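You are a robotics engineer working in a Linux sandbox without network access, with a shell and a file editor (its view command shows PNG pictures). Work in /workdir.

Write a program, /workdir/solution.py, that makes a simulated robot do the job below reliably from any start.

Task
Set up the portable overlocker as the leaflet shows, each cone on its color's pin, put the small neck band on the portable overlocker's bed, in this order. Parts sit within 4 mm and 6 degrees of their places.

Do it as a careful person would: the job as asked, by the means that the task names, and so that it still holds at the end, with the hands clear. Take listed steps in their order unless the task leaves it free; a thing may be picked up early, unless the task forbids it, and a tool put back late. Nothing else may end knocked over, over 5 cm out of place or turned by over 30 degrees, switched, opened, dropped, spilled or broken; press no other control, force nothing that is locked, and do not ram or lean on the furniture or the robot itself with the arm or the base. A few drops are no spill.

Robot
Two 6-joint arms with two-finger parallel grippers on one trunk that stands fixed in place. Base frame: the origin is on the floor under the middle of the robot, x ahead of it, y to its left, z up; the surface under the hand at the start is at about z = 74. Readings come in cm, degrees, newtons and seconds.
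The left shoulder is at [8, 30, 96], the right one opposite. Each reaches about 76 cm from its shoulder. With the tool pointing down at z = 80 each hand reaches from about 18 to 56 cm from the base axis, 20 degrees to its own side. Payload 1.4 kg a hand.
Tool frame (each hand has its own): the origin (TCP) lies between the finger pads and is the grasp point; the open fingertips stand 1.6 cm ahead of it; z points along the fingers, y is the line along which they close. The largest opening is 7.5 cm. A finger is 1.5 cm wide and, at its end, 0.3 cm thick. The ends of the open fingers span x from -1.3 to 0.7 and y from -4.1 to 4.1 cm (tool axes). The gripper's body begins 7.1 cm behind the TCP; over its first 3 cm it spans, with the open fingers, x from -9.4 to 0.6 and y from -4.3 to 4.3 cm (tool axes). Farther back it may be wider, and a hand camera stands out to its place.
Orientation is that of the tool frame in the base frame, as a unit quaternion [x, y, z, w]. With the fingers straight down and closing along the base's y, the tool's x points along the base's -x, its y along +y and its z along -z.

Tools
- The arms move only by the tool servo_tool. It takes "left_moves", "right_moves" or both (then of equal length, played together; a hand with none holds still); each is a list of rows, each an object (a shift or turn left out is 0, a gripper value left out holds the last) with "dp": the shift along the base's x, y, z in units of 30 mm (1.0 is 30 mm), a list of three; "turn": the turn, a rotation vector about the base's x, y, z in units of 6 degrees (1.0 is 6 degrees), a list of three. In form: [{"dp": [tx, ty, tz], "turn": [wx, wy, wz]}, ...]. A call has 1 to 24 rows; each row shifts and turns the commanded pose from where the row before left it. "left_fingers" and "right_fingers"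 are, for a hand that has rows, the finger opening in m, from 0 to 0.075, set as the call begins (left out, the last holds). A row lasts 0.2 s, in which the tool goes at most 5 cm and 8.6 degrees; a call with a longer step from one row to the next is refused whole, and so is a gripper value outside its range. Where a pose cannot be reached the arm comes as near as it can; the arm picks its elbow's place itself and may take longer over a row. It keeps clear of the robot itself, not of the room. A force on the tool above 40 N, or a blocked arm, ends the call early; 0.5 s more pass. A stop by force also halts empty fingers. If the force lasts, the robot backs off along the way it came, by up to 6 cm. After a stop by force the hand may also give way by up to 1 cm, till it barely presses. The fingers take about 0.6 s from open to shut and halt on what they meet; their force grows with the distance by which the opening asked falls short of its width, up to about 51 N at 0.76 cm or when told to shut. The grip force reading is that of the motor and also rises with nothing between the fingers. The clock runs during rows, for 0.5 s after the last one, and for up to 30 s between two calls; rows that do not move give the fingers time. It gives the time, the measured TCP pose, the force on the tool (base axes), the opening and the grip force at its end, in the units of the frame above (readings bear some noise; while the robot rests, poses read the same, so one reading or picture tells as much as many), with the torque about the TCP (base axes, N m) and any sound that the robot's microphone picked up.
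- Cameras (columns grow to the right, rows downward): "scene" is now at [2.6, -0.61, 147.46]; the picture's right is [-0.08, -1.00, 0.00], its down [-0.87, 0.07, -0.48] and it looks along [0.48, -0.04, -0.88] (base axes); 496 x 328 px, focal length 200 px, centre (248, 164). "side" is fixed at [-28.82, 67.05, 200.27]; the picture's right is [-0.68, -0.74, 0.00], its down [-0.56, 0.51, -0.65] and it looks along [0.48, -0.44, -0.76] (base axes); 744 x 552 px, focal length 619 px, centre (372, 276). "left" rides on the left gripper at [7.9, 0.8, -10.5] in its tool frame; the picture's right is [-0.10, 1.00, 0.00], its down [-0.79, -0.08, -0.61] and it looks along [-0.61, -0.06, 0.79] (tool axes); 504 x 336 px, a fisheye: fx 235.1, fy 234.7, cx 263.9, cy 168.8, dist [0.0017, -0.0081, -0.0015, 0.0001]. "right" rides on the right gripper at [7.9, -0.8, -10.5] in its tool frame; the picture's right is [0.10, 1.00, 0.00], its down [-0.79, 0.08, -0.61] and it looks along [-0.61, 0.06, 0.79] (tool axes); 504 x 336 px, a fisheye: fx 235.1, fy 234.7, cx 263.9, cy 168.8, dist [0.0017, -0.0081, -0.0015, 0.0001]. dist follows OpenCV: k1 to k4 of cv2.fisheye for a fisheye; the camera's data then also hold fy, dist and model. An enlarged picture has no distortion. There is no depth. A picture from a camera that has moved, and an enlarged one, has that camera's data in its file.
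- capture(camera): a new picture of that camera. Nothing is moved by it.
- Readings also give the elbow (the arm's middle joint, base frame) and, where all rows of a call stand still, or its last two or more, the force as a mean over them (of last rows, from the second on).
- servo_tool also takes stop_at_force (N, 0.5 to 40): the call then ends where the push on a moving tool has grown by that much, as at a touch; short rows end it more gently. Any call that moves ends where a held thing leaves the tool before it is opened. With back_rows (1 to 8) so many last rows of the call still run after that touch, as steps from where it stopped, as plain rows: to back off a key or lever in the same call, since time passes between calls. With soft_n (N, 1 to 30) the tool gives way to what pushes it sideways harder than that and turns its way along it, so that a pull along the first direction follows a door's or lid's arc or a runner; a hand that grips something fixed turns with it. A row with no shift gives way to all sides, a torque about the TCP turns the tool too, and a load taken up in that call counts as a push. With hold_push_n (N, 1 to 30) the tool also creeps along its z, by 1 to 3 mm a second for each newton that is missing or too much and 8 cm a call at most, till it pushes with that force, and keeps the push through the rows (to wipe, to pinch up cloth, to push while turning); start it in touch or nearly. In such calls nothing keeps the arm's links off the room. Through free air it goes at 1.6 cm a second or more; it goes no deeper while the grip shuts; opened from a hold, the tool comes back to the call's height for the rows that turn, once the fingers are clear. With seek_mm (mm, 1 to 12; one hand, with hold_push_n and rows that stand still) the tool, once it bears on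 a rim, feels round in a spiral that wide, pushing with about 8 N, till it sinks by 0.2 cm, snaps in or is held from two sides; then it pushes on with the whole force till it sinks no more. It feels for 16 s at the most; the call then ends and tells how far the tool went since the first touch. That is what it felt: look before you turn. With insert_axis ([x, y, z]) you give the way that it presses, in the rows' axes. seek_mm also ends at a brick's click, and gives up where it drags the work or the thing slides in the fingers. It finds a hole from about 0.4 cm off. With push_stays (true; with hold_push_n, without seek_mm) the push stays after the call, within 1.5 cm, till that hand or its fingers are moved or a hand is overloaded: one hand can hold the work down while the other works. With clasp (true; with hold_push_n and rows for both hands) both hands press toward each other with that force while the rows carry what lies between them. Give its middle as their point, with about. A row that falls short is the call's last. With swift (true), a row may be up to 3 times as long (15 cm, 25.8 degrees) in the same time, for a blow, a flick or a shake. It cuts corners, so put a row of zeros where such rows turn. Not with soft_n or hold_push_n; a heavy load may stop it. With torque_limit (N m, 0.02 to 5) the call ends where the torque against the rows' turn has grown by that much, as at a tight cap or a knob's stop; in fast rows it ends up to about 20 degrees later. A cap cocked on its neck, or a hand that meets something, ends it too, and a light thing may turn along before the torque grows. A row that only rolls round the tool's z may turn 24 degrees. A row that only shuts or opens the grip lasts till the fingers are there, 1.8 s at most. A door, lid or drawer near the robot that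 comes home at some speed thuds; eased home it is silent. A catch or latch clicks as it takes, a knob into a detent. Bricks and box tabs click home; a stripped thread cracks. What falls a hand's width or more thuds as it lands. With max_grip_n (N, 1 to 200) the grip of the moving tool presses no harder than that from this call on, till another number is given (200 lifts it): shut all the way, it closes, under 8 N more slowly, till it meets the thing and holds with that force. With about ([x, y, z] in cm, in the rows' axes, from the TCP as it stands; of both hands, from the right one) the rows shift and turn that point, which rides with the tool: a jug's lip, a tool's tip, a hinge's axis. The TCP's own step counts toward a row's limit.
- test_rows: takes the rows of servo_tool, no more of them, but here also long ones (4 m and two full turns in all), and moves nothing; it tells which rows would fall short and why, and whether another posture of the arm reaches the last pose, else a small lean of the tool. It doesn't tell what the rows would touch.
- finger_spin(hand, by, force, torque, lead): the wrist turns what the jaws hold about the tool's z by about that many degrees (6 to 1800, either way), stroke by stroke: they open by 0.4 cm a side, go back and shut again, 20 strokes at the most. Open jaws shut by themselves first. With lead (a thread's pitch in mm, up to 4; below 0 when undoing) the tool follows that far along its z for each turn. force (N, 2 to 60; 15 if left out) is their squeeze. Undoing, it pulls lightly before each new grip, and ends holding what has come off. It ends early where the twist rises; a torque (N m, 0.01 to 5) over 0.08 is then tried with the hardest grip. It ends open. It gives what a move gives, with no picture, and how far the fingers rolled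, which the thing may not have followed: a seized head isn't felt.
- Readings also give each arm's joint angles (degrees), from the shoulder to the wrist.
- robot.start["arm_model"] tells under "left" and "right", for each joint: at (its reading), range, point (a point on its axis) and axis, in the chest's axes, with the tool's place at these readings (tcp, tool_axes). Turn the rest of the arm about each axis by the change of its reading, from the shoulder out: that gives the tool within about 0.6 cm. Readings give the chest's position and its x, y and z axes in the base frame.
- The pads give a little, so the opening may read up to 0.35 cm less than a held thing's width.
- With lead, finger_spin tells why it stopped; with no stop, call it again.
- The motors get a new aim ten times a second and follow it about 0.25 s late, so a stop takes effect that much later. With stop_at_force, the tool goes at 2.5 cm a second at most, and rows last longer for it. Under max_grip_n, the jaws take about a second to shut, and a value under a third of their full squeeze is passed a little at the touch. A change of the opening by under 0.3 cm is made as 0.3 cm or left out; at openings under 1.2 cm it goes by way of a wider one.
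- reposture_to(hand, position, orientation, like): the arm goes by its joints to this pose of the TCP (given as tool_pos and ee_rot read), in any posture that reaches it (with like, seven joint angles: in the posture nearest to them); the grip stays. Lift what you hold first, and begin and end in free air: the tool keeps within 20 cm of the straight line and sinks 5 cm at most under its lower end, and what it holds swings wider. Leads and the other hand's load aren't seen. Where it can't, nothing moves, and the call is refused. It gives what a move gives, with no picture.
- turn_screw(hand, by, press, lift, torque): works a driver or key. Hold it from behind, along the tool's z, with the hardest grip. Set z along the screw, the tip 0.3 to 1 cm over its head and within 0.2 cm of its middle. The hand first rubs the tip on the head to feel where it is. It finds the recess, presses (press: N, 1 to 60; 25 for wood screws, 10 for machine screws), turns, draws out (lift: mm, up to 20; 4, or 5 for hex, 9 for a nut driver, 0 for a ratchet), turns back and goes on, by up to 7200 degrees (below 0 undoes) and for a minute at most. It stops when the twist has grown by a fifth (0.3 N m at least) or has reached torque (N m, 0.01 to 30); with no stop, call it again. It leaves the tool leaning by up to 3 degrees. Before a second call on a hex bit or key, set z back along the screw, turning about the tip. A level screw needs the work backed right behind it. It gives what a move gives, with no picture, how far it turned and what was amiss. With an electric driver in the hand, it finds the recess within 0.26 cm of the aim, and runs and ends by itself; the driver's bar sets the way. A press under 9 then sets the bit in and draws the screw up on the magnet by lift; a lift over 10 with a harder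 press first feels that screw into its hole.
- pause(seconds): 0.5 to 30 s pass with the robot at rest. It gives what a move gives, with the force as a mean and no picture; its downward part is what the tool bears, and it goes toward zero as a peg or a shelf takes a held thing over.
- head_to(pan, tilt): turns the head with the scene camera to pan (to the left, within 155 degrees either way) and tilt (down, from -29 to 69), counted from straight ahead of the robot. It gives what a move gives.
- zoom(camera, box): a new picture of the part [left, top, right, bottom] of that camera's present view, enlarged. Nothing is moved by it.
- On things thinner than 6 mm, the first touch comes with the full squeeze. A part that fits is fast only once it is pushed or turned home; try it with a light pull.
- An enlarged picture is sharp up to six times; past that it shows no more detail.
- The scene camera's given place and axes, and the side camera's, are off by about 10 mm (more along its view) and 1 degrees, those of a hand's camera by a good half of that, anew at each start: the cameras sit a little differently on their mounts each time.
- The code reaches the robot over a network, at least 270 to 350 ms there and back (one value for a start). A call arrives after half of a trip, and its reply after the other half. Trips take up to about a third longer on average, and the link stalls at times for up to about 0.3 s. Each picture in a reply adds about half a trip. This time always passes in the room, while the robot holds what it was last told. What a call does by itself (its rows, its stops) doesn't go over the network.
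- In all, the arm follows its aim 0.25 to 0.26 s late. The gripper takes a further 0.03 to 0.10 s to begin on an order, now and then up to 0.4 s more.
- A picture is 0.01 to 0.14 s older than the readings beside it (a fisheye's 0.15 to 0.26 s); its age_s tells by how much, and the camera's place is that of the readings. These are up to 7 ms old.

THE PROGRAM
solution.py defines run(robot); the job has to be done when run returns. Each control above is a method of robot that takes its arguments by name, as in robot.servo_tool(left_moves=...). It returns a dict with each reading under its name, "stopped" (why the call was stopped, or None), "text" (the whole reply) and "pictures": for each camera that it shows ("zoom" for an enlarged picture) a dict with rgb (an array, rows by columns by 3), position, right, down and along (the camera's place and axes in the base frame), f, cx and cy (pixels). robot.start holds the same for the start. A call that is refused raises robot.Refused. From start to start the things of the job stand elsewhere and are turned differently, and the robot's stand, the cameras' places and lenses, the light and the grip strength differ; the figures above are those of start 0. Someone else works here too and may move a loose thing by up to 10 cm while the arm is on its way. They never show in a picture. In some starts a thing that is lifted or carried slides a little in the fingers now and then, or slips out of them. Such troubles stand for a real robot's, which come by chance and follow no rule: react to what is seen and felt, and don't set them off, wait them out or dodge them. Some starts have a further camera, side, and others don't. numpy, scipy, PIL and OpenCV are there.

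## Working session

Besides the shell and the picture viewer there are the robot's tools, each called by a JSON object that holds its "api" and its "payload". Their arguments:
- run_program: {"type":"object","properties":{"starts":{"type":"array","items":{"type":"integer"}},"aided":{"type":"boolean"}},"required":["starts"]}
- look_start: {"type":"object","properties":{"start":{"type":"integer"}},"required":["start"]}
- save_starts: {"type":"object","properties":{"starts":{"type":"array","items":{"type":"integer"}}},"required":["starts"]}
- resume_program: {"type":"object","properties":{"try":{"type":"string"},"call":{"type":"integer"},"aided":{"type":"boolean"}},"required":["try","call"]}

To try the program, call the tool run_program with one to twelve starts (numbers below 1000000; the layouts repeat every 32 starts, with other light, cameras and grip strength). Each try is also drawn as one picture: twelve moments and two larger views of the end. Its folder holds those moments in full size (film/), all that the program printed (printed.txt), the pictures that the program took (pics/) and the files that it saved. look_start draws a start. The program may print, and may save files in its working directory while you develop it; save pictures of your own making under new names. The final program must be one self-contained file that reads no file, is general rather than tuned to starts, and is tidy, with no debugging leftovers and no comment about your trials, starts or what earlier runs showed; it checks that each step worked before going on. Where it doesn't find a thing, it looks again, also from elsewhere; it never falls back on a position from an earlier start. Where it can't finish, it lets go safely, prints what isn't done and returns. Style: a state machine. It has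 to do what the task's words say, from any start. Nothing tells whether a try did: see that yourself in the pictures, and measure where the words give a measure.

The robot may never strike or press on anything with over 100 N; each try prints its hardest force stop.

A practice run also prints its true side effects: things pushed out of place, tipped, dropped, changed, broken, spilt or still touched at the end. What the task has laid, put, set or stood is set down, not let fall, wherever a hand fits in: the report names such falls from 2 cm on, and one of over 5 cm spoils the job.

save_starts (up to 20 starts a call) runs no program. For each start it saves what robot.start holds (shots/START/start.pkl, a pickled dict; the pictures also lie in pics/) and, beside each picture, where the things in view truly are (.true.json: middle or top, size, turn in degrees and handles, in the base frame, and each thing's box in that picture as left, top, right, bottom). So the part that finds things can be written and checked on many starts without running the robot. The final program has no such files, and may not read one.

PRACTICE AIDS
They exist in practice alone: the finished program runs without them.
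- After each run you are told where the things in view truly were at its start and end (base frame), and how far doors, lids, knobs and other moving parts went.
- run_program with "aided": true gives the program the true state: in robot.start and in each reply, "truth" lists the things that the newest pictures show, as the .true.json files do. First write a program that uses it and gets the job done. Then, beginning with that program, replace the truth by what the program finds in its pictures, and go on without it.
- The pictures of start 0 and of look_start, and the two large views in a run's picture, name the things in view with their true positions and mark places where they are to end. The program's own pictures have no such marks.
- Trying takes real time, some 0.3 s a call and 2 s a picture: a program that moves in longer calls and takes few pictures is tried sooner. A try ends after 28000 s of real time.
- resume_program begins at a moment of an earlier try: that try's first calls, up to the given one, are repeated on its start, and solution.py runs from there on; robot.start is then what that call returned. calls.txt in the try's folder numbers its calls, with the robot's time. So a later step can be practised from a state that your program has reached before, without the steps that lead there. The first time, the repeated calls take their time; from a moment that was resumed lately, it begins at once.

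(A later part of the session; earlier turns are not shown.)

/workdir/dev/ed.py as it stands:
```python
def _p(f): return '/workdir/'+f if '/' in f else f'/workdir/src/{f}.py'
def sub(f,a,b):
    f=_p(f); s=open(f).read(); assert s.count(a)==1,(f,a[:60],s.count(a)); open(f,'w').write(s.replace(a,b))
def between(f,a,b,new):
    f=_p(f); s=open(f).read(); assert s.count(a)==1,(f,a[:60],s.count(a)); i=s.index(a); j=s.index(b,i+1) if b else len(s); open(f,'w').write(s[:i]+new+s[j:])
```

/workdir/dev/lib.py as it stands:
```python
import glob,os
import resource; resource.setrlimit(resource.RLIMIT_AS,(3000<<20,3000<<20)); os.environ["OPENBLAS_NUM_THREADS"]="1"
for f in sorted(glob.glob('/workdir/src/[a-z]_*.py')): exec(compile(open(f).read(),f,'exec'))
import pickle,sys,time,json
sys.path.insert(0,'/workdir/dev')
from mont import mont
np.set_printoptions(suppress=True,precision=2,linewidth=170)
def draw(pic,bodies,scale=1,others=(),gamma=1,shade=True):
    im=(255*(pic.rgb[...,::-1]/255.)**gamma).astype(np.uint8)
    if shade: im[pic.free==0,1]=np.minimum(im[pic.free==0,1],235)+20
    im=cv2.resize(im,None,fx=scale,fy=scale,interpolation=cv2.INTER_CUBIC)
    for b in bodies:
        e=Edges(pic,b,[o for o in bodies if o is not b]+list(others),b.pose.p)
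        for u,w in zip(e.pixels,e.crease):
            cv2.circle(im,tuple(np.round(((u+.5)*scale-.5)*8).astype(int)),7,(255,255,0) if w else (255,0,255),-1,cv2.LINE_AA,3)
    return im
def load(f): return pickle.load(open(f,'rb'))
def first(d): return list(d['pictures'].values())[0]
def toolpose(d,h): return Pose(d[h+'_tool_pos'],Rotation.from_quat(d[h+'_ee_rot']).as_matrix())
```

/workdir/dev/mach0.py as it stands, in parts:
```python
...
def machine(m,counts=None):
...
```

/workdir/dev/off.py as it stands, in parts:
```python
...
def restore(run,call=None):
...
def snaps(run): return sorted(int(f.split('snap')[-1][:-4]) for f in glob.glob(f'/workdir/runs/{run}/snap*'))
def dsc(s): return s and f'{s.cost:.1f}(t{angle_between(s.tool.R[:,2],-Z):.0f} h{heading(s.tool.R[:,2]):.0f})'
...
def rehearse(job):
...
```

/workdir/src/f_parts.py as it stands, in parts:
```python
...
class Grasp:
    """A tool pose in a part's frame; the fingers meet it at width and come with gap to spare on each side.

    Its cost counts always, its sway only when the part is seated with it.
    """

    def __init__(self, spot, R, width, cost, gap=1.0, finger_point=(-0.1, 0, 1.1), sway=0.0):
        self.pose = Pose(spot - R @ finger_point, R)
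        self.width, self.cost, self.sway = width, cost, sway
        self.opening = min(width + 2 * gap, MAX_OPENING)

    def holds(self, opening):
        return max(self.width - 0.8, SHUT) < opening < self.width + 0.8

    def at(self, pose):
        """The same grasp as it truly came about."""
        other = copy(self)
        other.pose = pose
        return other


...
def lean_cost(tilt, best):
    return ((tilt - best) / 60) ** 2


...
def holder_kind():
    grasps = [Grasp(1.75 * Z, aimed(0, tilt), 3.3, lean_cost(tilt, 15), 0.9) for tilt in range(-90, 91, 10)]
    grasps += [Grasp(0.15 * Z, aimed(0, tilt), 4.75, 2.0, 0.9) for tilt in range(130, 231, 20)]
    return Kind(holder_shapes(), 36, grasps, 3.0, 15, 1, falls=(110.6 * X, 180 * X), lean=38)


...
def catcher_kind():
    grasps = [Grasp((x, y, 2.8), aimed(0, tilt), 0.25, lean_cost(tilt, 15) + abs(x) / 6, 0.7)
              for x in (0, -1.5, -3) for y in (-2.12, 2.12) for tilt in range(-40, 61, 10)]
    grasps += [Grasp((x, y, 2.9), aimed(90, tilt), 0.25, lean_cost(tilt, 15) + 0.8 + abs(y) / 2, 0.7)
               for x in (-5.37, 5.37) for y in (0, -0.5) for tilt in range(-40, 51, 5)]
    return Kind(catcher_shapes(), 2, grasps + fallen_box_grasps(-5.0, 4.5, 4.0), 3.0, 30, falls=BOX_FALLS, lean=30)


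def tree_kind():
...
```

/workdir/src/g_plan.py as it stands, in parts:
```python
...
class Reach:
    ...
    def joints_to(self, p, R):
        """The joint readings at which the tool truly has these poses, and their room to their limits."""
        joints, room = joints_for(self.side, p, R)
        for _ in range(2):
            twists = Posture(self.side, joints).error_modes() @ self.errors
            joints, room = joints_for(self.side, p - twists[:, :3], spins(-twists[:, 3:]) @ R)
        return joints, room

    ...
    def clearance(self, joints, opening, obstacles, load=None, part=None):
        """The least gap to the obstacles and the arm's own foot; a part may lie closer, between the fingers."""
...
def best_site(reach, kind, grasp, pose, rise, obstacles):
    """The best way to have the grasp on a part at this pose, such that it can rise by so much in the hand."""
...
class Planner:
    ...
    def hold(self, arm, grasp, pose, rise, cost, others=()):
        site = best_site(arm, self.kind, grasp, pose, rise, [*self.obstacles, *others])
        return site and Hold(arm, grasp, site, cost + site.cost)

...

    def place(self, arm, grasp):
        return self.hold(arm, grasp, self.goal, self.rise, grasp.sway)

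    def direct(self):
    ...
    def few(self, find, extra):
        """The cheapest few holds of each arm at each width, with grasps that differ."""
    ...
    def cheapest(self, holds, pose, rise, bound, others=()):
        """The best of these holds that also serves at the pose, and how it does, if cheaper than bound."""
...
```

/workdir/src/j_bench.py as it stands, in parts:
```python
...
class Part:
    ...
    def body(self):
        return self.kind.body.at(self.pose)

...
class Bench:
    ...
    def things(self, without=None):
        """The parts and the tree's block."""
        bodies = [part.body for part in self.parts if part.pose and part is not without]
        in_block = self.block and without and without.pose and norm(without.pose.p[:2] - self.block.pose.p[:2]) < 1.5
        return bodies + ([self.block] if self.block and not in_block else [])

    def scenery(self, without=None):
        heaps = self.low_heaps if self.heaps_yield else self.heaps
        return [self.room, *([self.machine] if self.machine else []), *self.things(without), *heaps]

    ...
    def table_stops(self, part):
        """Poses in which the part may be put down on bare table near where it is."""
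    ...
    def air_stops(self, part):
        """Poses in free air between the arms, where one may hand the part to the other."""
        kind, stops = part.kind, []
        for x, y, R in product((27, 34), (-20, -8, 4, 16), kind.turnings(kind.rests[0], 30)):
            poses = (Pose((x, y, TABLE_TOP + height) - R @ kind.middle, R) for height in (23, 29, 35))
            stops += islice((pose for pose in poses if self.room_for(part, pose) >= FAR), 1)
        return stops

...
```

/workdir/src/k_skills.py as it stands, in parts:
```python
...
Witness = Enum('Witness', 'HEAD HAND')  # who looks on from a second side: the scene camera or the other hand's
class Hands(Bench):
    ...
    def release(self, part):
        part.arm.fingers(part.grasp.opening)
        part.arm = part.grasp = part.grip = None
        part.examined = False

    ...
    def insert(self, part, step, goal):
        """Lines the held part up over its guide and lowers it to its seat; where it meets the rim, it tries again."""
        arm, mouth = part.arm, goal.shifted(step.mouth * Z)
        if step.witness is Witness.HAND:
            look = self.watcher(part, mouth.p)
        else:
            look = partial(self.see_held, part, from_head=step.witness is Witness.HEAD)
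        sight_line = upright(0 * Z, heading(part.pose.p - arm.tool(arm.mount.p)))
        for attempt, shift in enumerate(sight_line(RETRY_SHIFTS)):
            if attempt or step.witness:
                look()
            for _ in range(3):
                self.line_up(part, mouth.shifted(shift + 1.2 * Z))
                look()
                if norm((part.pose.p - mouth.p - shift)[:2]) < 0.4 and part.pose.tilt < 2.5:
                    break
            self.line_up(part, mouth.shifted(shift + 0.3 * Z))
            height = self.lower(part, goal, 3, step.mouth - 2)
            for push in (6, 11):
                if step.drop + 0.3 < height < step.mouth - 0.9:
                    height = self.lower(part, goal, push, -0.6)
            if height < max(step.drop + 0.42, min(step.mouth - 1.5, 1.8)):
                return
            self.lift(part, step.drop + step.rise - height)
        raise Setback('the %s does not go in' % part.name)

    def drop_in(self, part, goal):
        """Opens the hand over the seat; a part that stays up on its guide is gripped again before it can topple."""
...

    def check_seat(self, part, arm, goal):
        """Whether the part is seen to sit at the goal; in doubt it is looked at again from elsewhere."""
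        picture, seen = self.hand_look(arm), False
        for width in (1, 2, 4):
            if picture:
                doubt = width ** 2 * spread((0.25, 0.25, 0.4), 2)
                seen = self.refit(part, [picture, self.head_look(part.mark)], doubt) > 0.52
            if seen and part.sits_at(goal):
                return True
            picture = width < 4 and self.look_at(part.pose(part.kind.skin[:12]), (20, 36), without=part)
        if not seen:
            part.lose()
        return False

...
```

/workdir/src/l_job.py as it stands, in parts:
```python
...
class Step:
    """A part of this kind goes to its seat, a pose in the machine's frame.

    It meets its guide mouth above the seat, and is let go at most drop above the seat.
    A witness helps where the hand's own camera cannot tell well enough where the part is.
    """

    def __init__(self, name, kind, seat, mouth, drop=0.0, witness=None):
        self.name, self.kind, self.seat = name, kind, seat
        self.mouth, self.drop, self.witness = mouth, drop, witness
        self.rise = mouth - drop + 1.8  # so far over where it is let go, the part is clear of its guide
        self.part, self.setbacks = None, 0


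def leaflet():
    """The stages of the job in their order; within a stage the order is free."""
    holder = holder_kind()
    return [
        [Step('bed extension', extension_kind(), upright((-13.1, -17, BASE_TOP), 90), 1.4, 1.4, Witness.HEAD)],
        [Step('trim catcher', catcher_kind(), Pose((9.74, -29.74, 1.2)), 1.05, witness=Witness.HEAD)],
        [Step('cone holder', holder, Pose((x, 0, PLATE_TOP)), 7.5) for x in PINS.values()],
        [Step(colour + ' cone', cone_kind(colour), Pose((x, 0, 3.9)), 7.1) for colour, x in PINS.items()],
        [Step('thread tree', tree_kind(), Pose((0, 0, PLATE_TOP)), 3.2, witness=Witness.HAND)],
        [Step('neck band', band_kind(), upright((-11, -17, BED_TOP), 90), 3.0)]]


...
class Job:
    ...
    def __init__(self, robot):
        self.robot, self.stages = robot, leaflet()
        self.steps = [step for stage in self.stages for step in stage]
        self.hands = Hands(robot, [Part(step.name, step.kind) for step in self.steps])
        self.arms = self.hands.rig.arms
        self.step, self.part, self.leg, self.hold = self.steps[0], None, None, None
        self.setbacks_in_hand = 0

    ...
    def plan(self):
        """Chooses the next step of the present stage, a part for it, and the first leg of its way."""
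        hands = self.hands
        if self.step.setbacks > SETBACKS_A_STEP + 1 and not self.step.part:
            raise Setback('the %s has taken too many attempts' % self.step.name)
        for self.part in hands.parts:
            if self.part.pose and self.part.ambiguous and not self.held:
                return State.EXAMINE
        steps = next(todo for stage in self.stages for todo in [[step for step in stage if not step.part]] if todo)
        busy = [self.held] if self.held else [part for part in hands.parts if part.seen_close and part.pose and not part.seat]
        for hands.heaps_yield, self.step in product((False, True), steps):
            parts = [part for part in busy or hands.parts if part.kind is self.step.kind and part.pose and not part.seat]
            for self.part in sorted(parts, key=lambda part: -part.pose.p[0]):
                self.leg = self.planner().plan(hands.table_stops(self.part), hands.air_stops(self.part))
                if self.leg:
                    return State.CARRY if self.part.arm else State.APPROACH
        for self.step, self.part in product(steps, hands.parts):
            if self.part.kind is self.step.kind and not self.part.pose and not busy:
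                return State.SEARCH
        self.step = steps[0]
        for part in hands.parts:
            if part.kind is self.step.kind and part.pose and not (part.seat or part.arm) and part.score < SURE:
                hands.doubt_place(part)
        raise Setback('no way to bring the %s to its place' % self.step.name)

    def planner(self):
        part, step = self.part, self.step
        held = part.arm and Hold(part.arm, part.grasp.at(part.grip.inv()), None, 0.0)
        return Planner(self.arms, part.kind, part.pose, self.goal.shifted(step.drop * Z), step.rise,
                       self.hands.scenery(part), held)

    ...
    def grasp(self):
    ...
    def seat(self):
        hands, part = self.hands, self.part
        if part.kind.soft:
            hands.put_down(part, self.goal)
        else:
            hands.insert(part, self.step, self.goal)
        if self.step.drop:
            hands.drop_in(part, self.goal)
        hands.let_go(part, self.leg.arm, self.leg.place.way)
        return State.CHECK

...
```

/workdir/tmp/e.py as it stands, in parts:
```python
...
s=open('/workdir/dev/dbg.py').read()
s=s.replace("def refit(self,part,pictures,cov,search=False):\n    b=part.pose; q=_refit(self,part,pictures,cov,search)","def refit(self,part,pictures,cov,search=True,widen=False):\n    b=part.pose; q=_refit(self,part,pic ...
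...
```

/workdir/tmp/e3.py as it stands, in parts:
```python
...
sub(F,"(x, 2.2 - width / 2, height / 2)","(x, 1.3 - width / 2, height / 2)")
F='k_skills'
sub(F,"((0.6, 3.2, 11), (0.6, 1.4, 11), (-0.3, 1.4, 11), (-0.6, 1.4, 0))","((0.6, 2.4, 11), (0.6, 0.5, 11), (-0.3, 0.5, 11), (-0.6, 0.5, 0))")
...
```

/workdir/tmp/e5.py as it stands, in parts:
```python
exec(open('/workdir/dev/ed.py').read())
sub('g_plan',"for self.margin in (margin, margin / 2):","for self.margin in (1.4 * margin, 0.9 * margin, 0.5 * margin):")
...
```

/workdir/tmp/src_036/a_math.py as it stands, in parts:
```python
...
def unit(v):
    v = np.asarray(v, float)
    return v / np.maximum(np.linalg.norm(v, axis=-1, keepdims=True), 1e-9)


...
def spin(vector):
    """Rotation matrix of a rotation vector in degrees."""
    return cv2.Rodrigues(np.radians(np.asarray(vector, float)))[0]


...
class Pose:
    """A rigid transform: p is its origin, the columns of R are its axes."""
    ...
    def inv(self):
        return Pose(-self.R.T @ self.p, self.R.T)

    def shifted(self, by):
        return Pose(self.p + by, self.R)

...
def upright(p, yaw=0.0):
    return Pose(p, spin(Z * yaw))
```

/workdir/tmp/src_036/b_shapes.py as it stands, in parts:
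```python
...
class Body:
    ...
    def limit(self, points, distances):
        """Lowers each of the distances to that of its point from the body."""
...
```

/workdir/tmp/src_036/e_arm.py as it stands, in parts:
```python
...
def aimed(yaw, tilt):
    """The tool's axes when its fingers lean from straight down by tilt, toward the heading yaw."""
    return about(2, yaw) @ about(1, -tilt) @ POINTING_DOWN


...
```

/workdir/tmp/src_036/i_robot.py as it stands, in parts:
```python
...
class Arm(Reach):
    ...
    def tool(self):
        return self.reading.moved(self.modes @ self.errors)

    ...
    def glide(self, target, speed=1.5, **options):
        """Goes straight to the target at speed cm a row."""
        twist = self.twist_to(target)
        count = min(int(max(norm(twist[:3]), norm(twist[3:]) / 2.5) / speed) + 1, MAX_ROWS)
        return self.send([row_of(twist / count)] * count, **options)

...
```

```bash
cd /workdir; ls runs/032_start12/snap*; cat > tmp/l12a.py <<'EOF'
import sys; sys.argv=sys.argv[:1]
exec(open('/workdir/dev/off.py').read())
job=restore('032_start12',snaps('032_start12')[1]); h=job.hands
step=job.steps[1]; part=next(p for p in h.parts if p.kind is step.kind); kind=part.kind
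goal=h.machine.pose@step.seat; print(goal.p,goal.yaw, part.pose.p, part.pose.yaw)
obst=[h.room,h.machine]+[p.body for p in h.parts if p.pose and p is not part]+h.heaps
arm=job.arms[0]
def leaned(pitch,roll,yaw=0):
    foot=np.array([5.2*np.sign(pitch),1.95*-np.sign(roll),0])
    return goal@Pose(foot,spin(yaw*Z)@spin(pitch*Y)@spin(roll*X))@Pose(-foot)
G=[('long',x,y,t,Grasp((x,y,z),aimed(0,t),0.25,0,gap)) for x in (0,-1.5,-3,-4) for y in (-2.12,2.12) for t in range(-40,61,5) for z,gap in((3.0,0.3),)]
G+=[('end',x,y,t,Grasp((x,y,2.9),aimed(90,t),0.25,0,0.5)) for x in (-5.37,5.37) for y in (0,-0.5,0.5) for t in range(-40,51,5)]
G+=[('out',x,0,t,Grasp((x,0,3.0),aimed(0,t),4.5,0,0.3)) for x in (-3,-4,-4.8) for t in range(-40,61,5)]
for pitch,roll in [(0,0),(0,-5),(0,-8),(0,-11),(15,0),(20,0),(25,0),(30,0),(35,0),(40,0),(25,-8),(15,-8),(-15,-8),(-25,-8),(-15,-11),(-25,-11)]:
    pose=leaned(pitch,roll); res=[]
    for n,x,y,t,g in G:
        frames=pose.R@kind.symmetries; p,R=pose.p+frames@g.pose.p,frames@g.pose.R
        j,room=arm.joints_to(p,R); j2,room2=arm.joints_to(p+2.5*Z,R); room=np.minimum(room,room2)
        for k in np.flatnonzero(room>-1):
            gap=min(arm.clearance(j[k:k+1],g.opening,obst)[0],arm.clearance(j2[k:k+1],g.opening,obst)[0])
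            res.append((round(gap,2),round(room[k]),n,x,y,t))
    res.sort(reverse=True)
    gaps=np.full(len(kind.skin),9.); top=pose(kind.skin); top=top[top[:,2]>77]; gaps=gaps[:len(top)]; h.machine.limit(top,gaps)
    print(pitch,roll,'own %.2f'%gaps.min(),[tuple(float(v) if not isinstance(v,str) else v for v in r) for r in res[:3]])
EOF
python tmp/l12a.py
```

```text
runs/032_start12/snap101.pkl
runs/032_start12/snap108.pkl
runs/032_start12/snap115.pkl
runs/032_start12/snap122.pkl
runs/032_start12/snap129.pkl
runs/032_start12/snap54.pkl
[63.41 12.14 75.2 ] 89.74163960239848 [ 47.47 -28.09  74.43] 4.179327004844565
0 0 own 0.79 [(-3.59, 25.0, 'end', -5.37, 0.5, 30.0), (-4.04, 30.0, 'end', -5.37, 0.0, 30.0), (-4.48, 34.0, 'end', -5.37, -0.5, 30.0)]
0 -5 own 0.45 [(-2.96, 3.0, 'end', -5.37, -0.5, 20.0), (-3.74, 27.0, 'end', -5.37, 0.5, 25.0), (-4.2, 32.0, 'end', -5.37, 0.0, 25.0)]
0 -8 own 0.25 [(-1.58, 12.0, 'long', -4.0, -2.12, 60.0), (-2.11, 18.0, 'long', -4.0, -2.12, 55.0), (-2.13, 19.0, 'long', -3.0, -2.12, 60.0)]
0 -11 own 0.04 [(-1.68, 22.0, 'long', -4.0, -2.12, 60.0), (-2.14, 33.0, 'long', -4.0, -2.12, 50.0), (-2.23, 28.0, 'long', -3.0, -2.12, 55.0)]
15 0 own 0.80 [(-1.68, 28.0, 'end', -5.37, -0.5, 25.0), (-1.68, 23.0, 'end', -5.37, 0.0, 25.0), (-1.68, 10.0, 'end', -5.37, 0.5, 25.0)]
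20 0 own 0.71 [(-0.84, 31.0, 'end', -5.37, -0.5, 25.0), (-0.84, 27.0, 'end', -5.37, 0.0, 25.0), (-0.84, 21.0, 'end', -5.37, 0.5, 25.0)]
25 0 own 0.65 [(-0.02, 25.0, 'end', -5.37, 0.5, 25.0), (-0.14, 30.0, 'end', -5.37, 0.0, 25.0), (-0.21, 34.0, 'end', -5.37, -0.5, 25.0)]
30 0 own 0.65 [(0.47, 2.0, 'end', -5.37, -0.5, 20.0), (0.42, 32.0, 'end', -5.37, 0.0, 25.0), (0.42, 28.0, 'end', -5.37, 0.5, 25.0)]
35 0 own 0.65 [(1.05, 30.0, 'end', -5.37, 0.5, 25.0), (0.84, 34.0, 'end', -5.37, 0.0, 25.0), (0.83, 9.0, 'end', -5.37, -0.5, 20.0)]
40 0 own 0.65 [(1.09, 14.0, 'end', -5.37, -0.5, 20.0), (1.09, -1.0, 'end', -5.37, 0.0, 20.0), (1.06, 35.0, 'end', -5.37, 0.0, 25.0)]
25 -8 own 0.16 [(0.03, 17.0, 'end', -5.37, 0.5, 15.0), (-0.03, 25.0, 'end', -5.37, 0.0, 15.0), (-0.06, 30.0, 'end', -5.37, -0.5, 15.0)]
15 -8 own 0.25 [(-0.93, 17.0, 'long', -4.0, -2.12, 50.0), (-1.12, 22.0, 'long', -4.0, -2.12, 45.0), (-1.3, 17.0, 'long', -3.0, -2.12, 50.0)]
-15 -8 own 0.25 [(-3.94, 22.0, 'end', -5.37, 0.0, 25.0), (-4.38, 9.0, 'end', -5.37, 0.5, 25.0), (-4.39, 27.0, 'end', -5.37, -0.5, 25.0)]
-25 -8 own 0.25 [(-4.34, 19.0, 'end', -5.37, 0.5, 30.0), (-4.52, 25.0, 'end', -5.37, 0.0, 30.0), (-4.65, 44.0, 'end', 5.37, 0.5, 50.0)]
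-15 -11 own 0.04 [(-2.59, 16.0, 'long', 0.0, 2.12, -35.0), (-2.6, 17.0, 'long', -1.5, 2.12, -40.0), (-2.62, 10.0, 'long', 0.0, 2.12, -30.0)]
-25 -11 own 0.04 [(-4.29, 22.0, 'end', -5.37, -0.5, 25.0), (-4.44, 9.0, 'end', -5.37, 0.0, 25.0), (-4.46, 45.0, 'end', 5.37, 0.0, 45.0)]
```

```bash
cd /workdir; cat > /tmp/e2.py <<'EOF'
exec(open('/workdir/dev/ed.py').read())
sub('f_parts','''    Its cost counts always, its sway only when the part is seated with it.
    """

    def __init__(self, spot, R, width, cost, gap=1.0, finger_point=(-0.1, 0, 1.1), sway=0.0):
        self.pose = Pose(spot - R @ finger_point, R)
        self.width, self.cost, self.sway = width, cost, sway
''','''    Its cost counts always, its sway only when the part is seated with it. One that tips lets a leaning part down as it opens.
    """

    def __init__(self, spot, R, width, cost, gap=1.0, finger_point=(-0.1, 0, 1.1), sway=0.0, tips=False):
        self.pose = Pose(spot - R @ finger_point, R)
        self.width, self.cost, self.sway, self.tips = width, cost, sway, tips
''')
sub('f_parts','''               for x in (-5.37, 5.37) for y in (0, -0.5) for tilt in range(-40, 51, 5)]
''','''               for x in (-5.37, 5.37) for y in (0, -0.5) for tilt in range(-40, 51, 5)]
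    grasps += [Grasp((x, 0, 2.9), aimed(90, tilt), 0.25, lean_cost(tilt, 15) + 1.5, 2.4, tips=True)
               for x in (-5.37, 5.37) for tilt in range(10, 41, 5)]
''')
sub('g_plan','''    def place(self, arm, grasp):
        return self.hold(arm, grasp, self.goal, self.rise, grasp.sway)
''','''    def place(self, arm, grasp):
        return (grasp.tips or self.goal.tilt < 10) and self.hold(arm, grasp, self.goal, self.rise, grasp.sway)
''')
sub('k_skills',"< 0.4 and part.pose.tilt < 2.5:","< 0.4 and (goal.inv() @ part.pose).tilt < 2.5:")
sub('k_skills','''    def check_seat(self''','''    def tip_in(self, part, goal):
        """Lets a part that leans on its end down along the opening finger, and draws it against that end of its seat."""
        arm = part.arm
        self.release(part)
        part.pose = goal
        arm.glide(arm.tool.shifted(1.5 * unit((arm.tool.p - goal.p) * (X + Y))), 0.3)

    def check_seat(self''')
sub('l_job','''    A witness helps where the hand's own camera cannot tell well enough where the part is.
    """

    def __init__(self, name, kind, seat, mouth, drop=0.0, witness=None):
        self.name, self.kind, self.seat = name, kind, seat
        self.mouth, self.drop, self.witness = mouth, drop, witness
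''','''    A witness helps where the hand's own camera cannot tell well enough where the part is.
    Where no hand can bring it in level, it may go in at one of its leans, which are poses in the seat's frame.
    """

    def __init__(self, name, kind, seat, mouth, drop=0.0, witness=None, leans=()):
        self.name, self.kind, self.seat = name, kind, seat
        self.mouth, self.drop, self.witness, self.leans = mouth, drop, witness, [Pose(), *leans]
''')
sub('l_job','''    holder = holder_kind()
''','''    holder = holder_kind()
    on_end = [Pose(4.4 * end * X, spin(35 * end * Y)) @ Pose(-5.2 * end * X) for end in (1, -1)]
''')
sub('l_job',"1.05, witness=Witness.HEAD)]","1.05, witness=Witness.HEAD, leans=on_end)]")
sub('l_job',"        self.step, self.part, self.leg, self.hold = self.steps[0], None, None, None\n","        self.step, self.part, self.leg, self.hold, self.lean = self.steps[0], None, None, None, Pose()\n")
sub('l_job','''        for hands.heaps_yield, self.step in product((False, True), steps):
''','''        for self.lean, hands.heaps_yield, self.step in product(steps[0].leans, (False, True), steps):
''')
sub('l_job',"self.goal.shifted(step.drop * Z), step.rise,","self.goal.shifted(step.drop * Z) @ self.lean, step.rise,")
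sub('l_job','''            hands.insert(part, self.step, self.goal)
        if self.step.drop:
            hands.drop_in(part, self.goal)
''','''            hands.insert(part, self.step, self.goal @ self.lean)
        if self.step.drop:
            hands.drop_in(part, self.goal)
        elif self.lean.tilt > 10:
            hands.tip_in(part, self.goal)
''')
EOF
python /tmp/e2.py; python dev/build.py dbg; grep -n "class Pose" -A45 src/a_math.py | grep -n -A4 "tilt\|def yaw"; sed -n '/^class BareTable/,/^class Impression/p' src/h_survey.py
```

```text
2792 lines 141 kB
33:90-    def yaw(self):
34-91-        return heading(self.R[:, 0])
35-92-
36-93-    @property
37:94-    def tilt(self):
38-95-        return angle_between(self.R[:, 2], Z)
39-96-
40-97-
41-98-def upright(p, yaw=0.0):
class BareTable:
    """Points of the table top, a centimetre apart, and how far each is from anything but bare table or a vacated area."""

    def __init__(self, picture, table, open_area, vacated):
        red, green, _ = cv2.split(cv2.GaussianBlur(picture.image, (0, 0), 2) + 1)
        wood = (picture.colour('wood', 2) > 0.5) & open_area
        bare = wood & (green / red > np.median((green / red)[wood & over_table(picture, table)]) - 0.055) | vacated
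        x, y = np.meshgrid(np.arange(*table[0]), np.arange(*table[1]))
        self.points = np.dstack([x, y, 0 * x + TABLE_TOP])
        free = np.pad(Picture.sample(bare.astype(np.uint8), picture.project(self.points)), 1)
        self.room = cv2.distanceTransform(free, cv2.DIST_L2, 3)[1:-1, 1:-1]

    def spots(self, outline, margin, near):
        """A few points, apart from each other and handy from near, round which the outline has this margin."""
        corners = cv2.convexHull(np.round(outline[:, :2] + 20).astype(np.int32))
        points = self.points[cv2.erode(self.room, cv2.fillConvexPoly(np.zeros((41, 41), np.uint8), corners, 1)) > margin]
        chosen = []
        while len(points) and len(chosen) < 4:
            chosen.append(points[np.argmin(np.linalg.norm(points - near, axis=1) + 3 * np.abs(points[:, 0] - 35))])
            points = points[np.linalg.norm(points - chosen[-1], axis=1) > 7]
        return chosen
```

{"api": "run_program", "payload": {"starts": [12], "aided": true}}

```text
start 12: the program ran to its end; ended at 244 s after 118 calls; force stops 0; side effects: none; picture: runs/044_start12/film.png
truly, at the start (base frame, cm): cone holder middle [22.5, 37.8, 76.5], turned 90.0 degrees; thread cone middle [46.5, 29.0, 80.4], turned 90.0 degrees; cone holder middle [22.5, 29.2, 76.5], turned 90.0 degrees; thread cone middle [37.5, 38.0, 80.4], turned 90.0 degrees; cone holder middle [31.3, 46.1, 75.7], turned -119.0 degrees; thread cone middle [59.5, 37.3, 76.3], turned 108.0 degrees; cone holder middle [29.5, 29.2, 76.5], turned 90.0 degrees; thread cone middle [38.1, 30.4, 80.4], turned 84.0 degrees; thread tree middle [48.2, -35.8, 89.0], turned 4.0 degrees; bed extension middle [47.3, -20.9, 78.4], turned -86.0 degrees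; trim catcher middle [47.8, -29.1, 76.8], turned 4.0 degrees; small neck band middle [26.5, -24.3, 74.2], its own corners [[23.0, -32.2, 74.1], [29.6, -32.3, 74.1], [29.9, -32.2, 74.2], [23.3, -32.2, 74.3]], 55% lying open; portable overlocker's bed top [51.5, -9.8, 83.5], turned 89.0 degrees; fittings board middle [47.7, -28.1, 76.0], turned -86.0 degrees; grey cardigan middle [49.5, 55.9, 76.8], its own corners (two of the hem, then the upper outer ends) [[50.3, 63.3, 74.3], [56.5, 48.0, 74.3], [49.4, 50.4, 74.5], [43.8, 56.1, 74.2]], the middle of its top edge [55.3, 58.6, 74.2], 16% lying open; cone board middle [35.0, 33.5, 75.1], turned -90.0 degrees
truly, at the end (base frame, cm): cone holder middle [22.5, 37.8, 76.5], turned 90.0 degrees; thread cone middle [46.5, 29.0, 80.4], turned 90.0 degrees; cone holder middle [22.5, 29.2, 76.5], turned 90.0 degrees; thread cone middle [37.5, 38.0, 80.4], turned 90.0 degrees; cone holder middle [31.3, 46.1, 75.7], turned -119.0 degrees; thread cone middle [59.5, 37.3, 76.3], turned 108.0 degrees; cone holder middle [29.5, 29.2, 76.5], turned 90.0 degrees; thread cone middle [38.1, 30.4, 80.4], turned 84.0 degrees; thread tree middle [48.2, -35.8, 89.0], turned 4.0 degrees; bed extension middle [51.5, -11.9, 79.8], turned -91.0 degrees; trim catcher middle [47.8, -29.1, 76.8], turned 4.0 degrees; small neck band middle [26.5, -24.3, 74.2], its own corners [[23.0, -32.2, 74.1], [29.6, -32.3, 74.1], [29.9, -32.2, 74.2], [23.3, -32.2, 74.3]], 55% lying open; portable overlocker's bed top [51.5, -9.8, 83.5], turned 89.0 degrees
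setback: no way to bring the trim catcher to its place
setback: no way to bring the trim catcher to its place
setback: no way to bring the trim catcher to its place
setback: no way to bring the trim catcher to its place
setback: no way to bring the trim catcher to its place
not done: trim catcher, cone holder, cone holder, cone holder, cone holder, blue cone, green cone, red cone, yellow cone, thread tree, neck band
real 199s, cpu 106s, 118 calls, 439 MB
```

```bash
cd /workdir; ls runs/044_start12/*.pkl runs/044_start12/*survey*; cat > tmp/l12b.py <<'EOF'
import sys; sys.argv=sys.argv[:1]
exec(open('/workdir/dev/off.py').read())
job=restore('044_start12',snaps('044_start12')[1]); h=job.hands
job.step=step=job.steps[1]; job.part=part=next(p for p in h.parts if p.kind is step.kind); kind=part.kind
for job.lean in step.leans:
    P=job.planner()
    print('lean',job.lean.p,[(x.arm.name,round(x.cost,1),x.grasp.pose.p.round(1),dsc(x.site)) for x in P.few(P.place,lambda h:0)])
print('picks',[(x.arm.name,round(x.cost,1),x.grasp.pose.p.round(1),dsc(x.site)) for x in P.few(P.pick,lambda h:0)])
print(set(tuple(s.p.round()) for s in h.table_stops(part)))
print(set(tuple(s.p.round()) for s in h.air_stops(part)))
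EOF
python tmp/l12b.py | sed 's/np.float64//g; s/array//g'
```

```text
runs/044_start12/fits.pkl
runs/044_start12/o0016_survey.jpg
runs/044_start12/o0090_survey.jpg
runs/044_start12/o0097_survey.jpg
runs/044_start12/o0104_survey.jpg
runs/044_start12/o0111_survey.jpg
runs/044_start12/o0118_survey.jpg
runs/044_start12/snap104.pkl
runs/044_start12/snap111.pkl
runs/044_start12/snap118.pkl
runs/044_start12/snap52.pkl
runs/044_start12/snap90.pkl
runs/044_start12/snap97.pkl
lean [0. 0. 0.] []
lean [0.14 0.   2.98] []
lean [-0.14  0.    2.98] []
picks [('right', (0.3), ([-0.6,  2.1,  3.7]), '0.3(t30 h3)'), ('right', (0.5), ([-0.3,  2.1,  3.9]), '0.5(t10 h2)'), ('right', (0.6), ([-0.9,  2.1,  3.4]), '0.3(t50 h4)'), ('right', (0.8), ([-3.5,  2.1,  3.8]), '0.3(t20 h3)'), ('right', (1.0), ([-3.1,  2.1,  3.9]), '0.4(t1 h-41)')]
{((29.0), (-40.0), (74.0)), ((27.0), (-37.0), (74.0)), ((24.0), (-39.0), (74.0)), ((30.0), (-35.0), (74.0)), ((27.0), (-42.0), (74.0)), ((34.0), (-35.0), (74.0)), ((35.0), (-45.0), (74.0)), ((32.0), (-37.0), (74.0)), ((33.0), (-41.0), (74.0)), ((34.0), (-51.0), (74.0)), ((33.0), (-44.0), (74.0)), ((24.0), (-7.0), (74.0)), ((34.0), (-49.0), (74.0)), ((28.0), (-47.0), (74.0)), ((35.0), (-48.0), (74.0)), ((29.0), (-50.0), (74.0)), ((28.0), (-45.0), (74.0)), ((26.0), (-42.0), (74.0)), ((27.0), (-45.0), (74.0)), ((30.0), (-36.0), (74.0)), ((33.0), (-42.0), (74.0)), ((34.0), (-45.0), (74.0)), ((34.0), (-41.0), (74.0))}
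{((27.0), (16.0), (95.0)), ((34.0), (-20.0), (95.0)), ((34.0), (-8.0), (95.0)), ((34.0), (4.0), (95.0)), ((34.0), (16.0), (95.0)), ((27.0), (-8.0), (95.0)), ((27.0), (4.0), (95.0)), ((27.0), (-20.0), (95.0))}
```

```bash
cd /workdir; cat > tmp/l12c.py <<'EOF'
import sys; sys.argv=sys.argv[:1]
exec(open('/workdir/dev/off.py').read())
job=restore('044_start12',snaps('044_start12')[1]); h=job.hands
job.step=step=job.steps[1]; job.part=part=next(p for p in h.parts if p.kind is step.kind); kind=part.kind
arm=job.arms[0]; pose=job.goal@step.leans[1]
for g in kind.grasps:
    if not g.tips: continue
    frames=pose.R@kind.symmetries; p,R=pose.p+frames@g.pose.p,frames@g.pose.R
    j,room=arm.joints_to(p,R); j2,room2=arm.joints_to(p+step.rise*Z,R)
    for k in np.flatnonzero(np.minimum(room,room2)>-1):
        c=lambda J,o,b,part=None:round(float(arm.clearance(J[k:k+1],o,b,part=part)[0]),2)
        print(p[k].round(1),R[k][:,2].round(2),j[k].round(),'room %.0f %.0f'%(room[k],room2[k]),'mach',c(j,g.opening,[h.machine]),c(j2,g.width,[h.machine]),'all',c(j,g.opening,h.scenery(part)),'heaps',c(j,g.opening,h.heaps),'things',c(j,g.opening,h.things(part)),'own',c(j,g.opening,[],kind.body.at(pose)))
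        for way in (-R[k][:,2],unit(Z-R[k][:,2]),Z):
            print('    ',[(round(float(arm.joints_to(p[k:k+1]+s*7*way,R[k:k+1])[1][0])),round(float(arm.clearance(arm.joints_to(p[k:k+1]+s*7*way,R[k:k+1])[0],g.opening,h.scenery(part))[0]),1)) for s in (.15,.35,.65,1)])
EOF
python tmp/l12c.py | sed 's/np.float64//g; s/array//g'
```

```text
[62.9 19.  78.3] [ 0.42 -0.52 -0.74] [ -2.  70.  49.  29.  33. -18.] room 35 34 mach -0.18 0.72 all -0.18 heaps 3.0 things 3.0 own 1.16
     [(38, -0.2), (41, -0.2), (45, 0.1), (48, 0.9)]
     [(36, 0.1), (38, 0.4), (39, 0.8), (40, 1.4)]
     [(35, 0.3), (34, 0.8), (32, 0.8), (28, 0.8)]
[62.8 18.9 78.2] [ 0.5  -0.5  -0.71] [ -2.  64.  63.  16.  31. -21.] room 48 48 mach -0.77 0.09 all -0.77 heaps 3.0 things 3.0 own 1.02
     [(50, -0.7), (52, -0.3), (52, -0.0), (51, 0.6)]
     [(50, -0.5), (51, -0.1), (52, 0.4), (52, 1.0)]
     [(48, -0.2), (48, 0.1), (46, 0.1), (44, 0.1)]
[62.8 18.9 78.2] [ 0.57 -0.47 -0.67] [ -3.  60.  73.   5.  29. -24.] room 52 55 mach -1.16 -0.55 all -1.16 heaps 3.0 things 3.0 own 0.89
     [(54, -1.0), (55, -0.5), (54, -0.5), (53, -0.0)]
     [(54, -1.0), (55, -0.6), (55, -0.5), (54, 0.3)]
     [(53, -0.7), (55, -0.6), (55, -0.6), (55, -0.6)]
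[62.7 18.9 78.1] [ 0.64 -0.44 -0.63] [ -3.  57.  81.  -6.  26. -26.] room 55 58 mach -1.42 -1.03 all -1.42 heaps 3.0 things 3.0 own 0.79
     [(57, -1.1), (57, -0.9), (56, -1.0), (55, -0.6)]
     [(57, -1.2), (57, -1.0), (57, -0.9), (56, -0.4)]
     [(56, -1.2), (58, -1.0), (58, -1.0), (58, -1.0)]
[62.9 10.2 84.4] [ 0.42 -0.52 -0.74] [-11.  68.  40.  37.  28. -27.] room 26 17 mach -3.78 -3.78 all -3.78 heaps 3.0 things 3.0 own 1.16
     [(29, -4.2), (33, -3.5), (37, -2.4), (41, -1.7)]
     [(27, -4.0), (27, -4.1), (28, -3.5), (28, -2.8)]
     [(24, -3.8), (20, -3.8), (5, -3.8), (-16, -3.5)]
[62.8 10.1 84.4] [ 0.5  -0.5  -0.71] [-12.  60.  56.  23.  25. -29.] room 42 38 mach -4.48 -4.48 all -4.48 heaps 3.0 things 3.0 own 1.02
     [(44, -4.2), (48, -3.9), (52, -2.9), (56, -2.7)]
     [(43, -4.4), (44, -4.1), (45, -3.9), (45, -3.2)]
     [(40, -4.5), (39, -4.5), (35, -4.5), (30, -4.1)]
[62.7 10.1 84.3] [ 0.57 -0.47 -0.67] [-12.  56.  67.  12.  22. -31.] room 53 50 mach -4.11 -4.11 all -4.11 heaps 3.0 things 3.0 own 0.89
     [(55, -4.3), (59, -4.1), (61, -3.2), (60, -3.9)]
     [(54, -4.0), (55, -4.5), (56, -4.1), (57, -3.5)]
     [(52, -4.1), (50, -4.1), (48, -4.1), (44, -4.1)]
[62.7 10.1 84.3] [ 0.64 -0.44 -0.63] [-13.  52.  75.   2.  19. -33.] room 60 59 mach -4.28 -4.28 all -4.28 heaps 3.0 things 3.0 own 0.79
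     [(62, -4.2), (64, -4.5), (64, -3.5), (63, -5.1)]
     [(61, -4.5), (64, -4.0), (64, -4.6), (64, -3.8)]
     [(61, -4.3), (60, -4.3), (58, -4.3), (55, -4.3)]
```

View /workdir/runs/044_start12/o0090_survey.jpg

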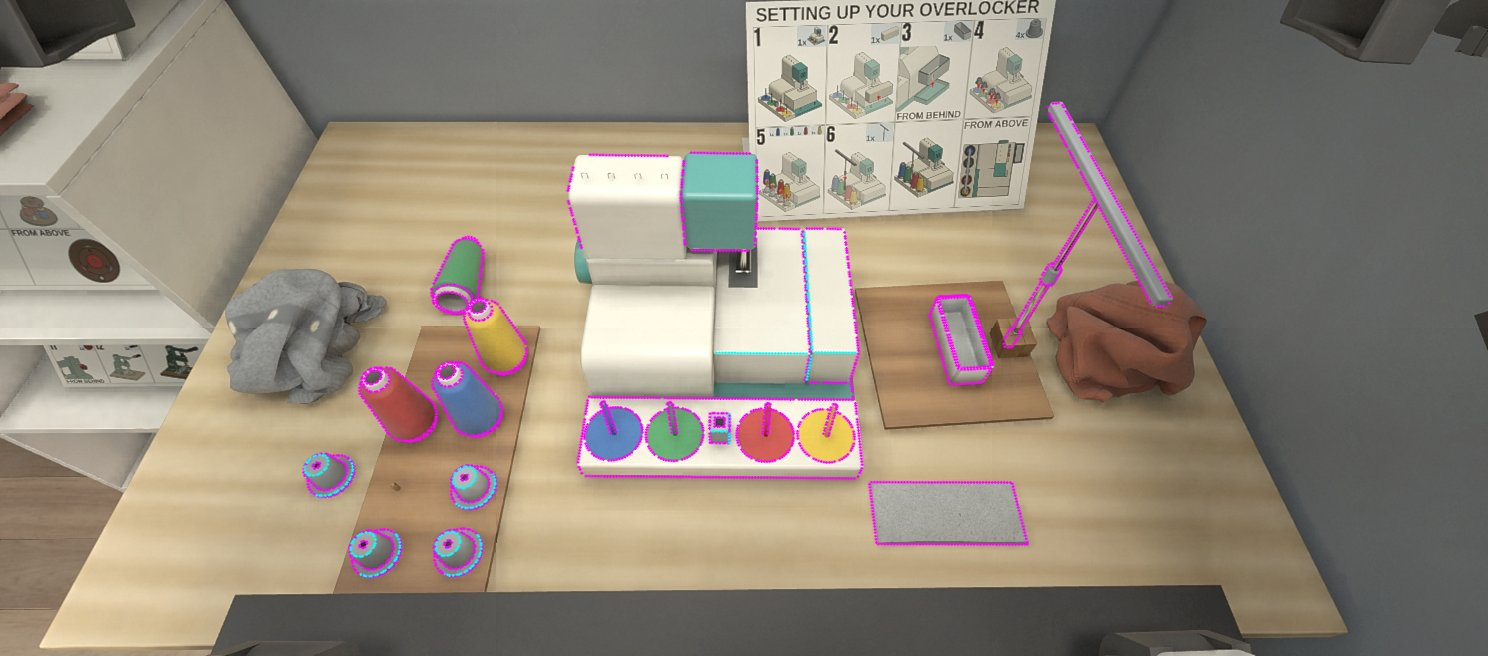

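```bash
cd /workdir; cat > tmp/l12c.py <<'EOF'
import sys; sys.argv=sys.argv[:1]
exec(open('/workdir/dev/off.py').read())
job=restore('044_start12',snaps('044_start12')[1]); h=job.hands
job.step=step=job.steps[1]; job.part=part=next(p for p in h.parts if p.kind is step.kind); kind=part.kind
arm=job.arms[0]
for pitch,foot,gap in ((35,4.35,2.1),(40,4.2,2.4),(45,4.05,2.6)):
  pose=job.goal@Pose(foot*X,spin(pitch*Y))@Pose(-5.2*X)
  for y in (0,0.5,-0.5):
    out=[]
    for t in (18,20,22,24,26,28):
        g=Grasp((-5.37,y,2.9),aimed(90,t),0.25,0,gap)
        frames=pose.R@kind.symmetries; p,R=pose.p+frames@g.pose.p,frames@g.pose.R
        j,room=arm.joints_to(p,R); j2,room2=arm.joints_to(p+step.rise*Z,R); k=1
        s=best_site(arm,kind,g,pose,step.rise,h.scenery(part))
        out.append('%d: r%.0f c%.2f %s'%(t,min(room[k],room2[k]),arm.clearance(j[k:k+1],g.opening,h.scenery(part))[0],s and round(s.cost,1)))
    print(pitch,y,' | '.join(out))
EOF
python tmp/l12c.py | sed 's/np.float64//g; s/array//g'
```

```text
35 0 18: r-36 c-0.18 None | 20: r-7 c0.27 None | 22: r21 c0.07 None | 24: r30 c-0.13 None | 26: r37 c-0.36 None | 28: r43 c-0.56 None
35 0.5 18: r-52 c-0.19 None | 20: r-23 c0.46 None | 22: r6 c0.52 2.5 | 24: r25 c0.32 2.4 | 26: r33 c0.08 None | 28: r39 c-0.16 None
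35 -0.5 18: r-21 c-0.17 None | 20: r8 c-0.18 None | 22: r26 c-0.37 None | 24: r34 c-0.57 None | 26: r40 c-0.77 None | 28: r46 c-0.92 None
40 0 18: r-30 c-0.07 None | 20: r-0 c0.24 None | 22: r24 c0.04 None | 24: r32 c-0.16 None | 26: r39 c-0.35 None | 28: r44 c-0.51 None
40 0.5 18: r-45 c-0.08 None | 20: r-16 c0.57 None | 22: r13 c0.50 1.8 | 24: r28 c0.28 2.6 | 26: r35 c0.03 None | 28: r41 c-0.08 None
40 -0.5 18: r-14 c-0.06 None | 20: r15 c-0.21 None | 22: r28 c-0.37 None | 24: r36 c-0.41 None | 26: r42 c-0.46 None | 28: r46 c-0.51 None
45 0 18: r-24 c0.13 None | 20: r6 c0.20 3.8 | 22: r26 c0.06 None | 24: r34 c0.01 None | 26: r40 c-0.04 None | 28: r43 c-0.10 None
45 0.5 18: r-39 c0.12 None | 20: r-10 c0.56 None | 22: r19 c0.50 1.8 | 24: r30 c0.30 2.5 | 26: r37 c0.11 3.4 | 28: r43 c-0.08 None
45 -0.5 18: r-8 c0.14 None | 20: r21 c0.10 None | 22: r30 c-0.03 None | 24: r37 c-0.19 None | 26: r42 c-0.34 None | 28: r43 c-0.49 None
```

```bash
cd /workdir; cat > /tmp/e3.py <<'EOF'
exec(open('/workdir/dev/ed.py').read())
sub('f_parts','''Grasp((x, 0, 2.9), aimed(90, tilt), 0.25, lean_cost(tilt, 15) + 1.5, 2.4, tips=True)
               for x in (-5.37, 5.37) for tilt in range(10, 41, 5)]''','''Grasp((x, y, 2.9), aimed(90, tilt), 0.25, 1.5 + y, 2.4, tips=True)
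               for x in (-5.37, 5.37) for y in (0.4, 0.8) for tilt in range(19, 30, 2)]''')
sub('l_job',"Pose(4.4 * end * X, spin(35 * end * Y))","Pose(4.2 * end * X, spin(40 * end * Y))")
EOF
python /tmp/e3.py; cat >> tmp/l12b.py <<'EOF'
job.step.setbacks=0
print(rehearse(job)); l=job.leg; print(l.target.p,l.target.yaw, l.taker and dsc(l.taker.site))
EOF
python tmp/l12b.py | sed 's/np.float64//g; s/array//g' | grep -v '^{'
```

```text
lean [0. 0. 0.] []
lean [0.14 0.   2.98] [('left', (1.5), ([-5.4,  0.3,  3.9]), '1.5(t41 h-54)')]
lean [-0.14  0.    2.98] []
picks [('right', (0.3), ([-0.6,  2.1,  3.7]), '0.3(t30 h3)'), ('right', (0.5), ([-0.3,  2.1,  3.9]), '0.5(t10 h2)'), ('right', (0.6), ([-0.9,  2.1,  3.4]), '0.3(t50 h4)'), ('right', (0.8), ([-3.5,  2.1,  3.8]), '0.3(t20 h3)'), ('right', (1.0), ([-3.1,  2.1,  3.9]), '0.4(t1 h-41)')]
no way to bring the trim catcher to its place 35sTraceback (most recent call last):
  File "/workdir/tmp/l12b.py", line 12, in <module>
    print(rehearse(job)); l=job.leg; print(l.target.p,l.target.yaw, l.taker and dsc(l.taker.site))
                                           ^^^^^^^^
AttributeError: 'NoneType' object has no attribute 'target'
```

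```bash
cd /workdir; cat > tmp/l12d.py <<'EOF'
import sys; sys.argv=sys.argv[:1]
exec(open('/workdir/dev/off.py').read())
job=restore('044_start12',snaps('044_start12')[1]); h=job.hands
job.step=step=job.steps[1]; job.part=part=next(p for p in h.parts if p.kind is step.kind); kind=part.kind
step.leans=leaflet()[1][0].leans; job.lean=step.leans[1]
P=job.planner(); places=P.few(P.place,lambda h:h.grasp.cost); picks=P.few(P.pick,lambda h:0)
print([(x.arm.name,round(x.cost,1),x.grasp.pose.p.round(1),dsc(x.site)) for x in places])
b=h.bare
for i in range(len(b.room)):
    if -20<b.points[i,0,1]<26 and i%2==0: print('%4.0f'%b.points[i,0,1],''.join('%x'%min(15,int(v)) for v in b.room[i,:30]))
print(b.points[0,0])
for x,y in ((23,-8),(23,0),(23,8),(23,15),(35,-22)):
    out=[]
    for yaw in range(0,180,30):
        stop=upright((x,y,74),yaw)
        d=P.cheapest(picks,stop,3,99)[1]; u=P.cheapest(places,stop,3,99)[1]
        out.append('%d: %s/%s'%(yaw,d and round(d.cost,1),u and round(u.cost,1)))
    print(x,y,out)
EOF
python tmp/l12d.py | sed 's/np.float64//g; s/array//g' | grep -v '^{'
```

```text
[('left', (3.6), ([-5.4,  0.3,  3.9]), '1.3(t45 h-57)')]
 -19 001100000000001221000000000000
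 -17 001100000000001222100000000000
 -15 001100000000000000000000000000
 -13 001221111110000000000000000000
 -11 001233333210000000000000000000
  -9 001234543210000000000000000000
  -7 001234543210000000000000000000
  -5 001234543210000000000000000000
  -3 001234543210000000000000000000
  -1 001234543210000000000000000000
   1 001234543210000000000000000000
   3 012345543210000000000000000000
   5 012345543210000000000000000000
   7 012345543210000000000000000000
   9 012345543210000000000000000000
  11 012345543210000000000000000000
  13 012345543210000000000000000000
  15 012345543210000000000000000000
  17 012345543210000000000000000000
  19 012345654321000000000000000000
  21 012345555432211111111111000000
  23 012333333333333333333333221111
  25 011111111111111111111111111111
[ 17.67 -54.91  74.  ]
23 -8 ['0: 0.8/None', '30: 0.7/None', '60: 0.7/None', '90: 0.8/7.0', '120: 0.8/None', '150: 0.9/None']
23 0 ['0: 0.8/None', '30: 0.7/None', '60: 0.7/None', '90: 0.8/None', '120: 0.8/5.1', '150: 0.9/None']
23 8 ['0: 0.8/None', '30: 0.8/None', '60: 0.7/None', '90: 0.7/None', '120: 0.7/None', '150: 0.9/None']
23 15 ['0: 0.8/None', '30: 0.8/None', '60: 0.7/None', '90: 0.7/None', '120: 0.7/None', '150: 1.0/None']
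35 -22 ['0: 0.6/None', '30: 0.6/None', '60: 0.7/None', '90: 0.9/None', '120: 0.8/None', '150: 0.7/None']
```

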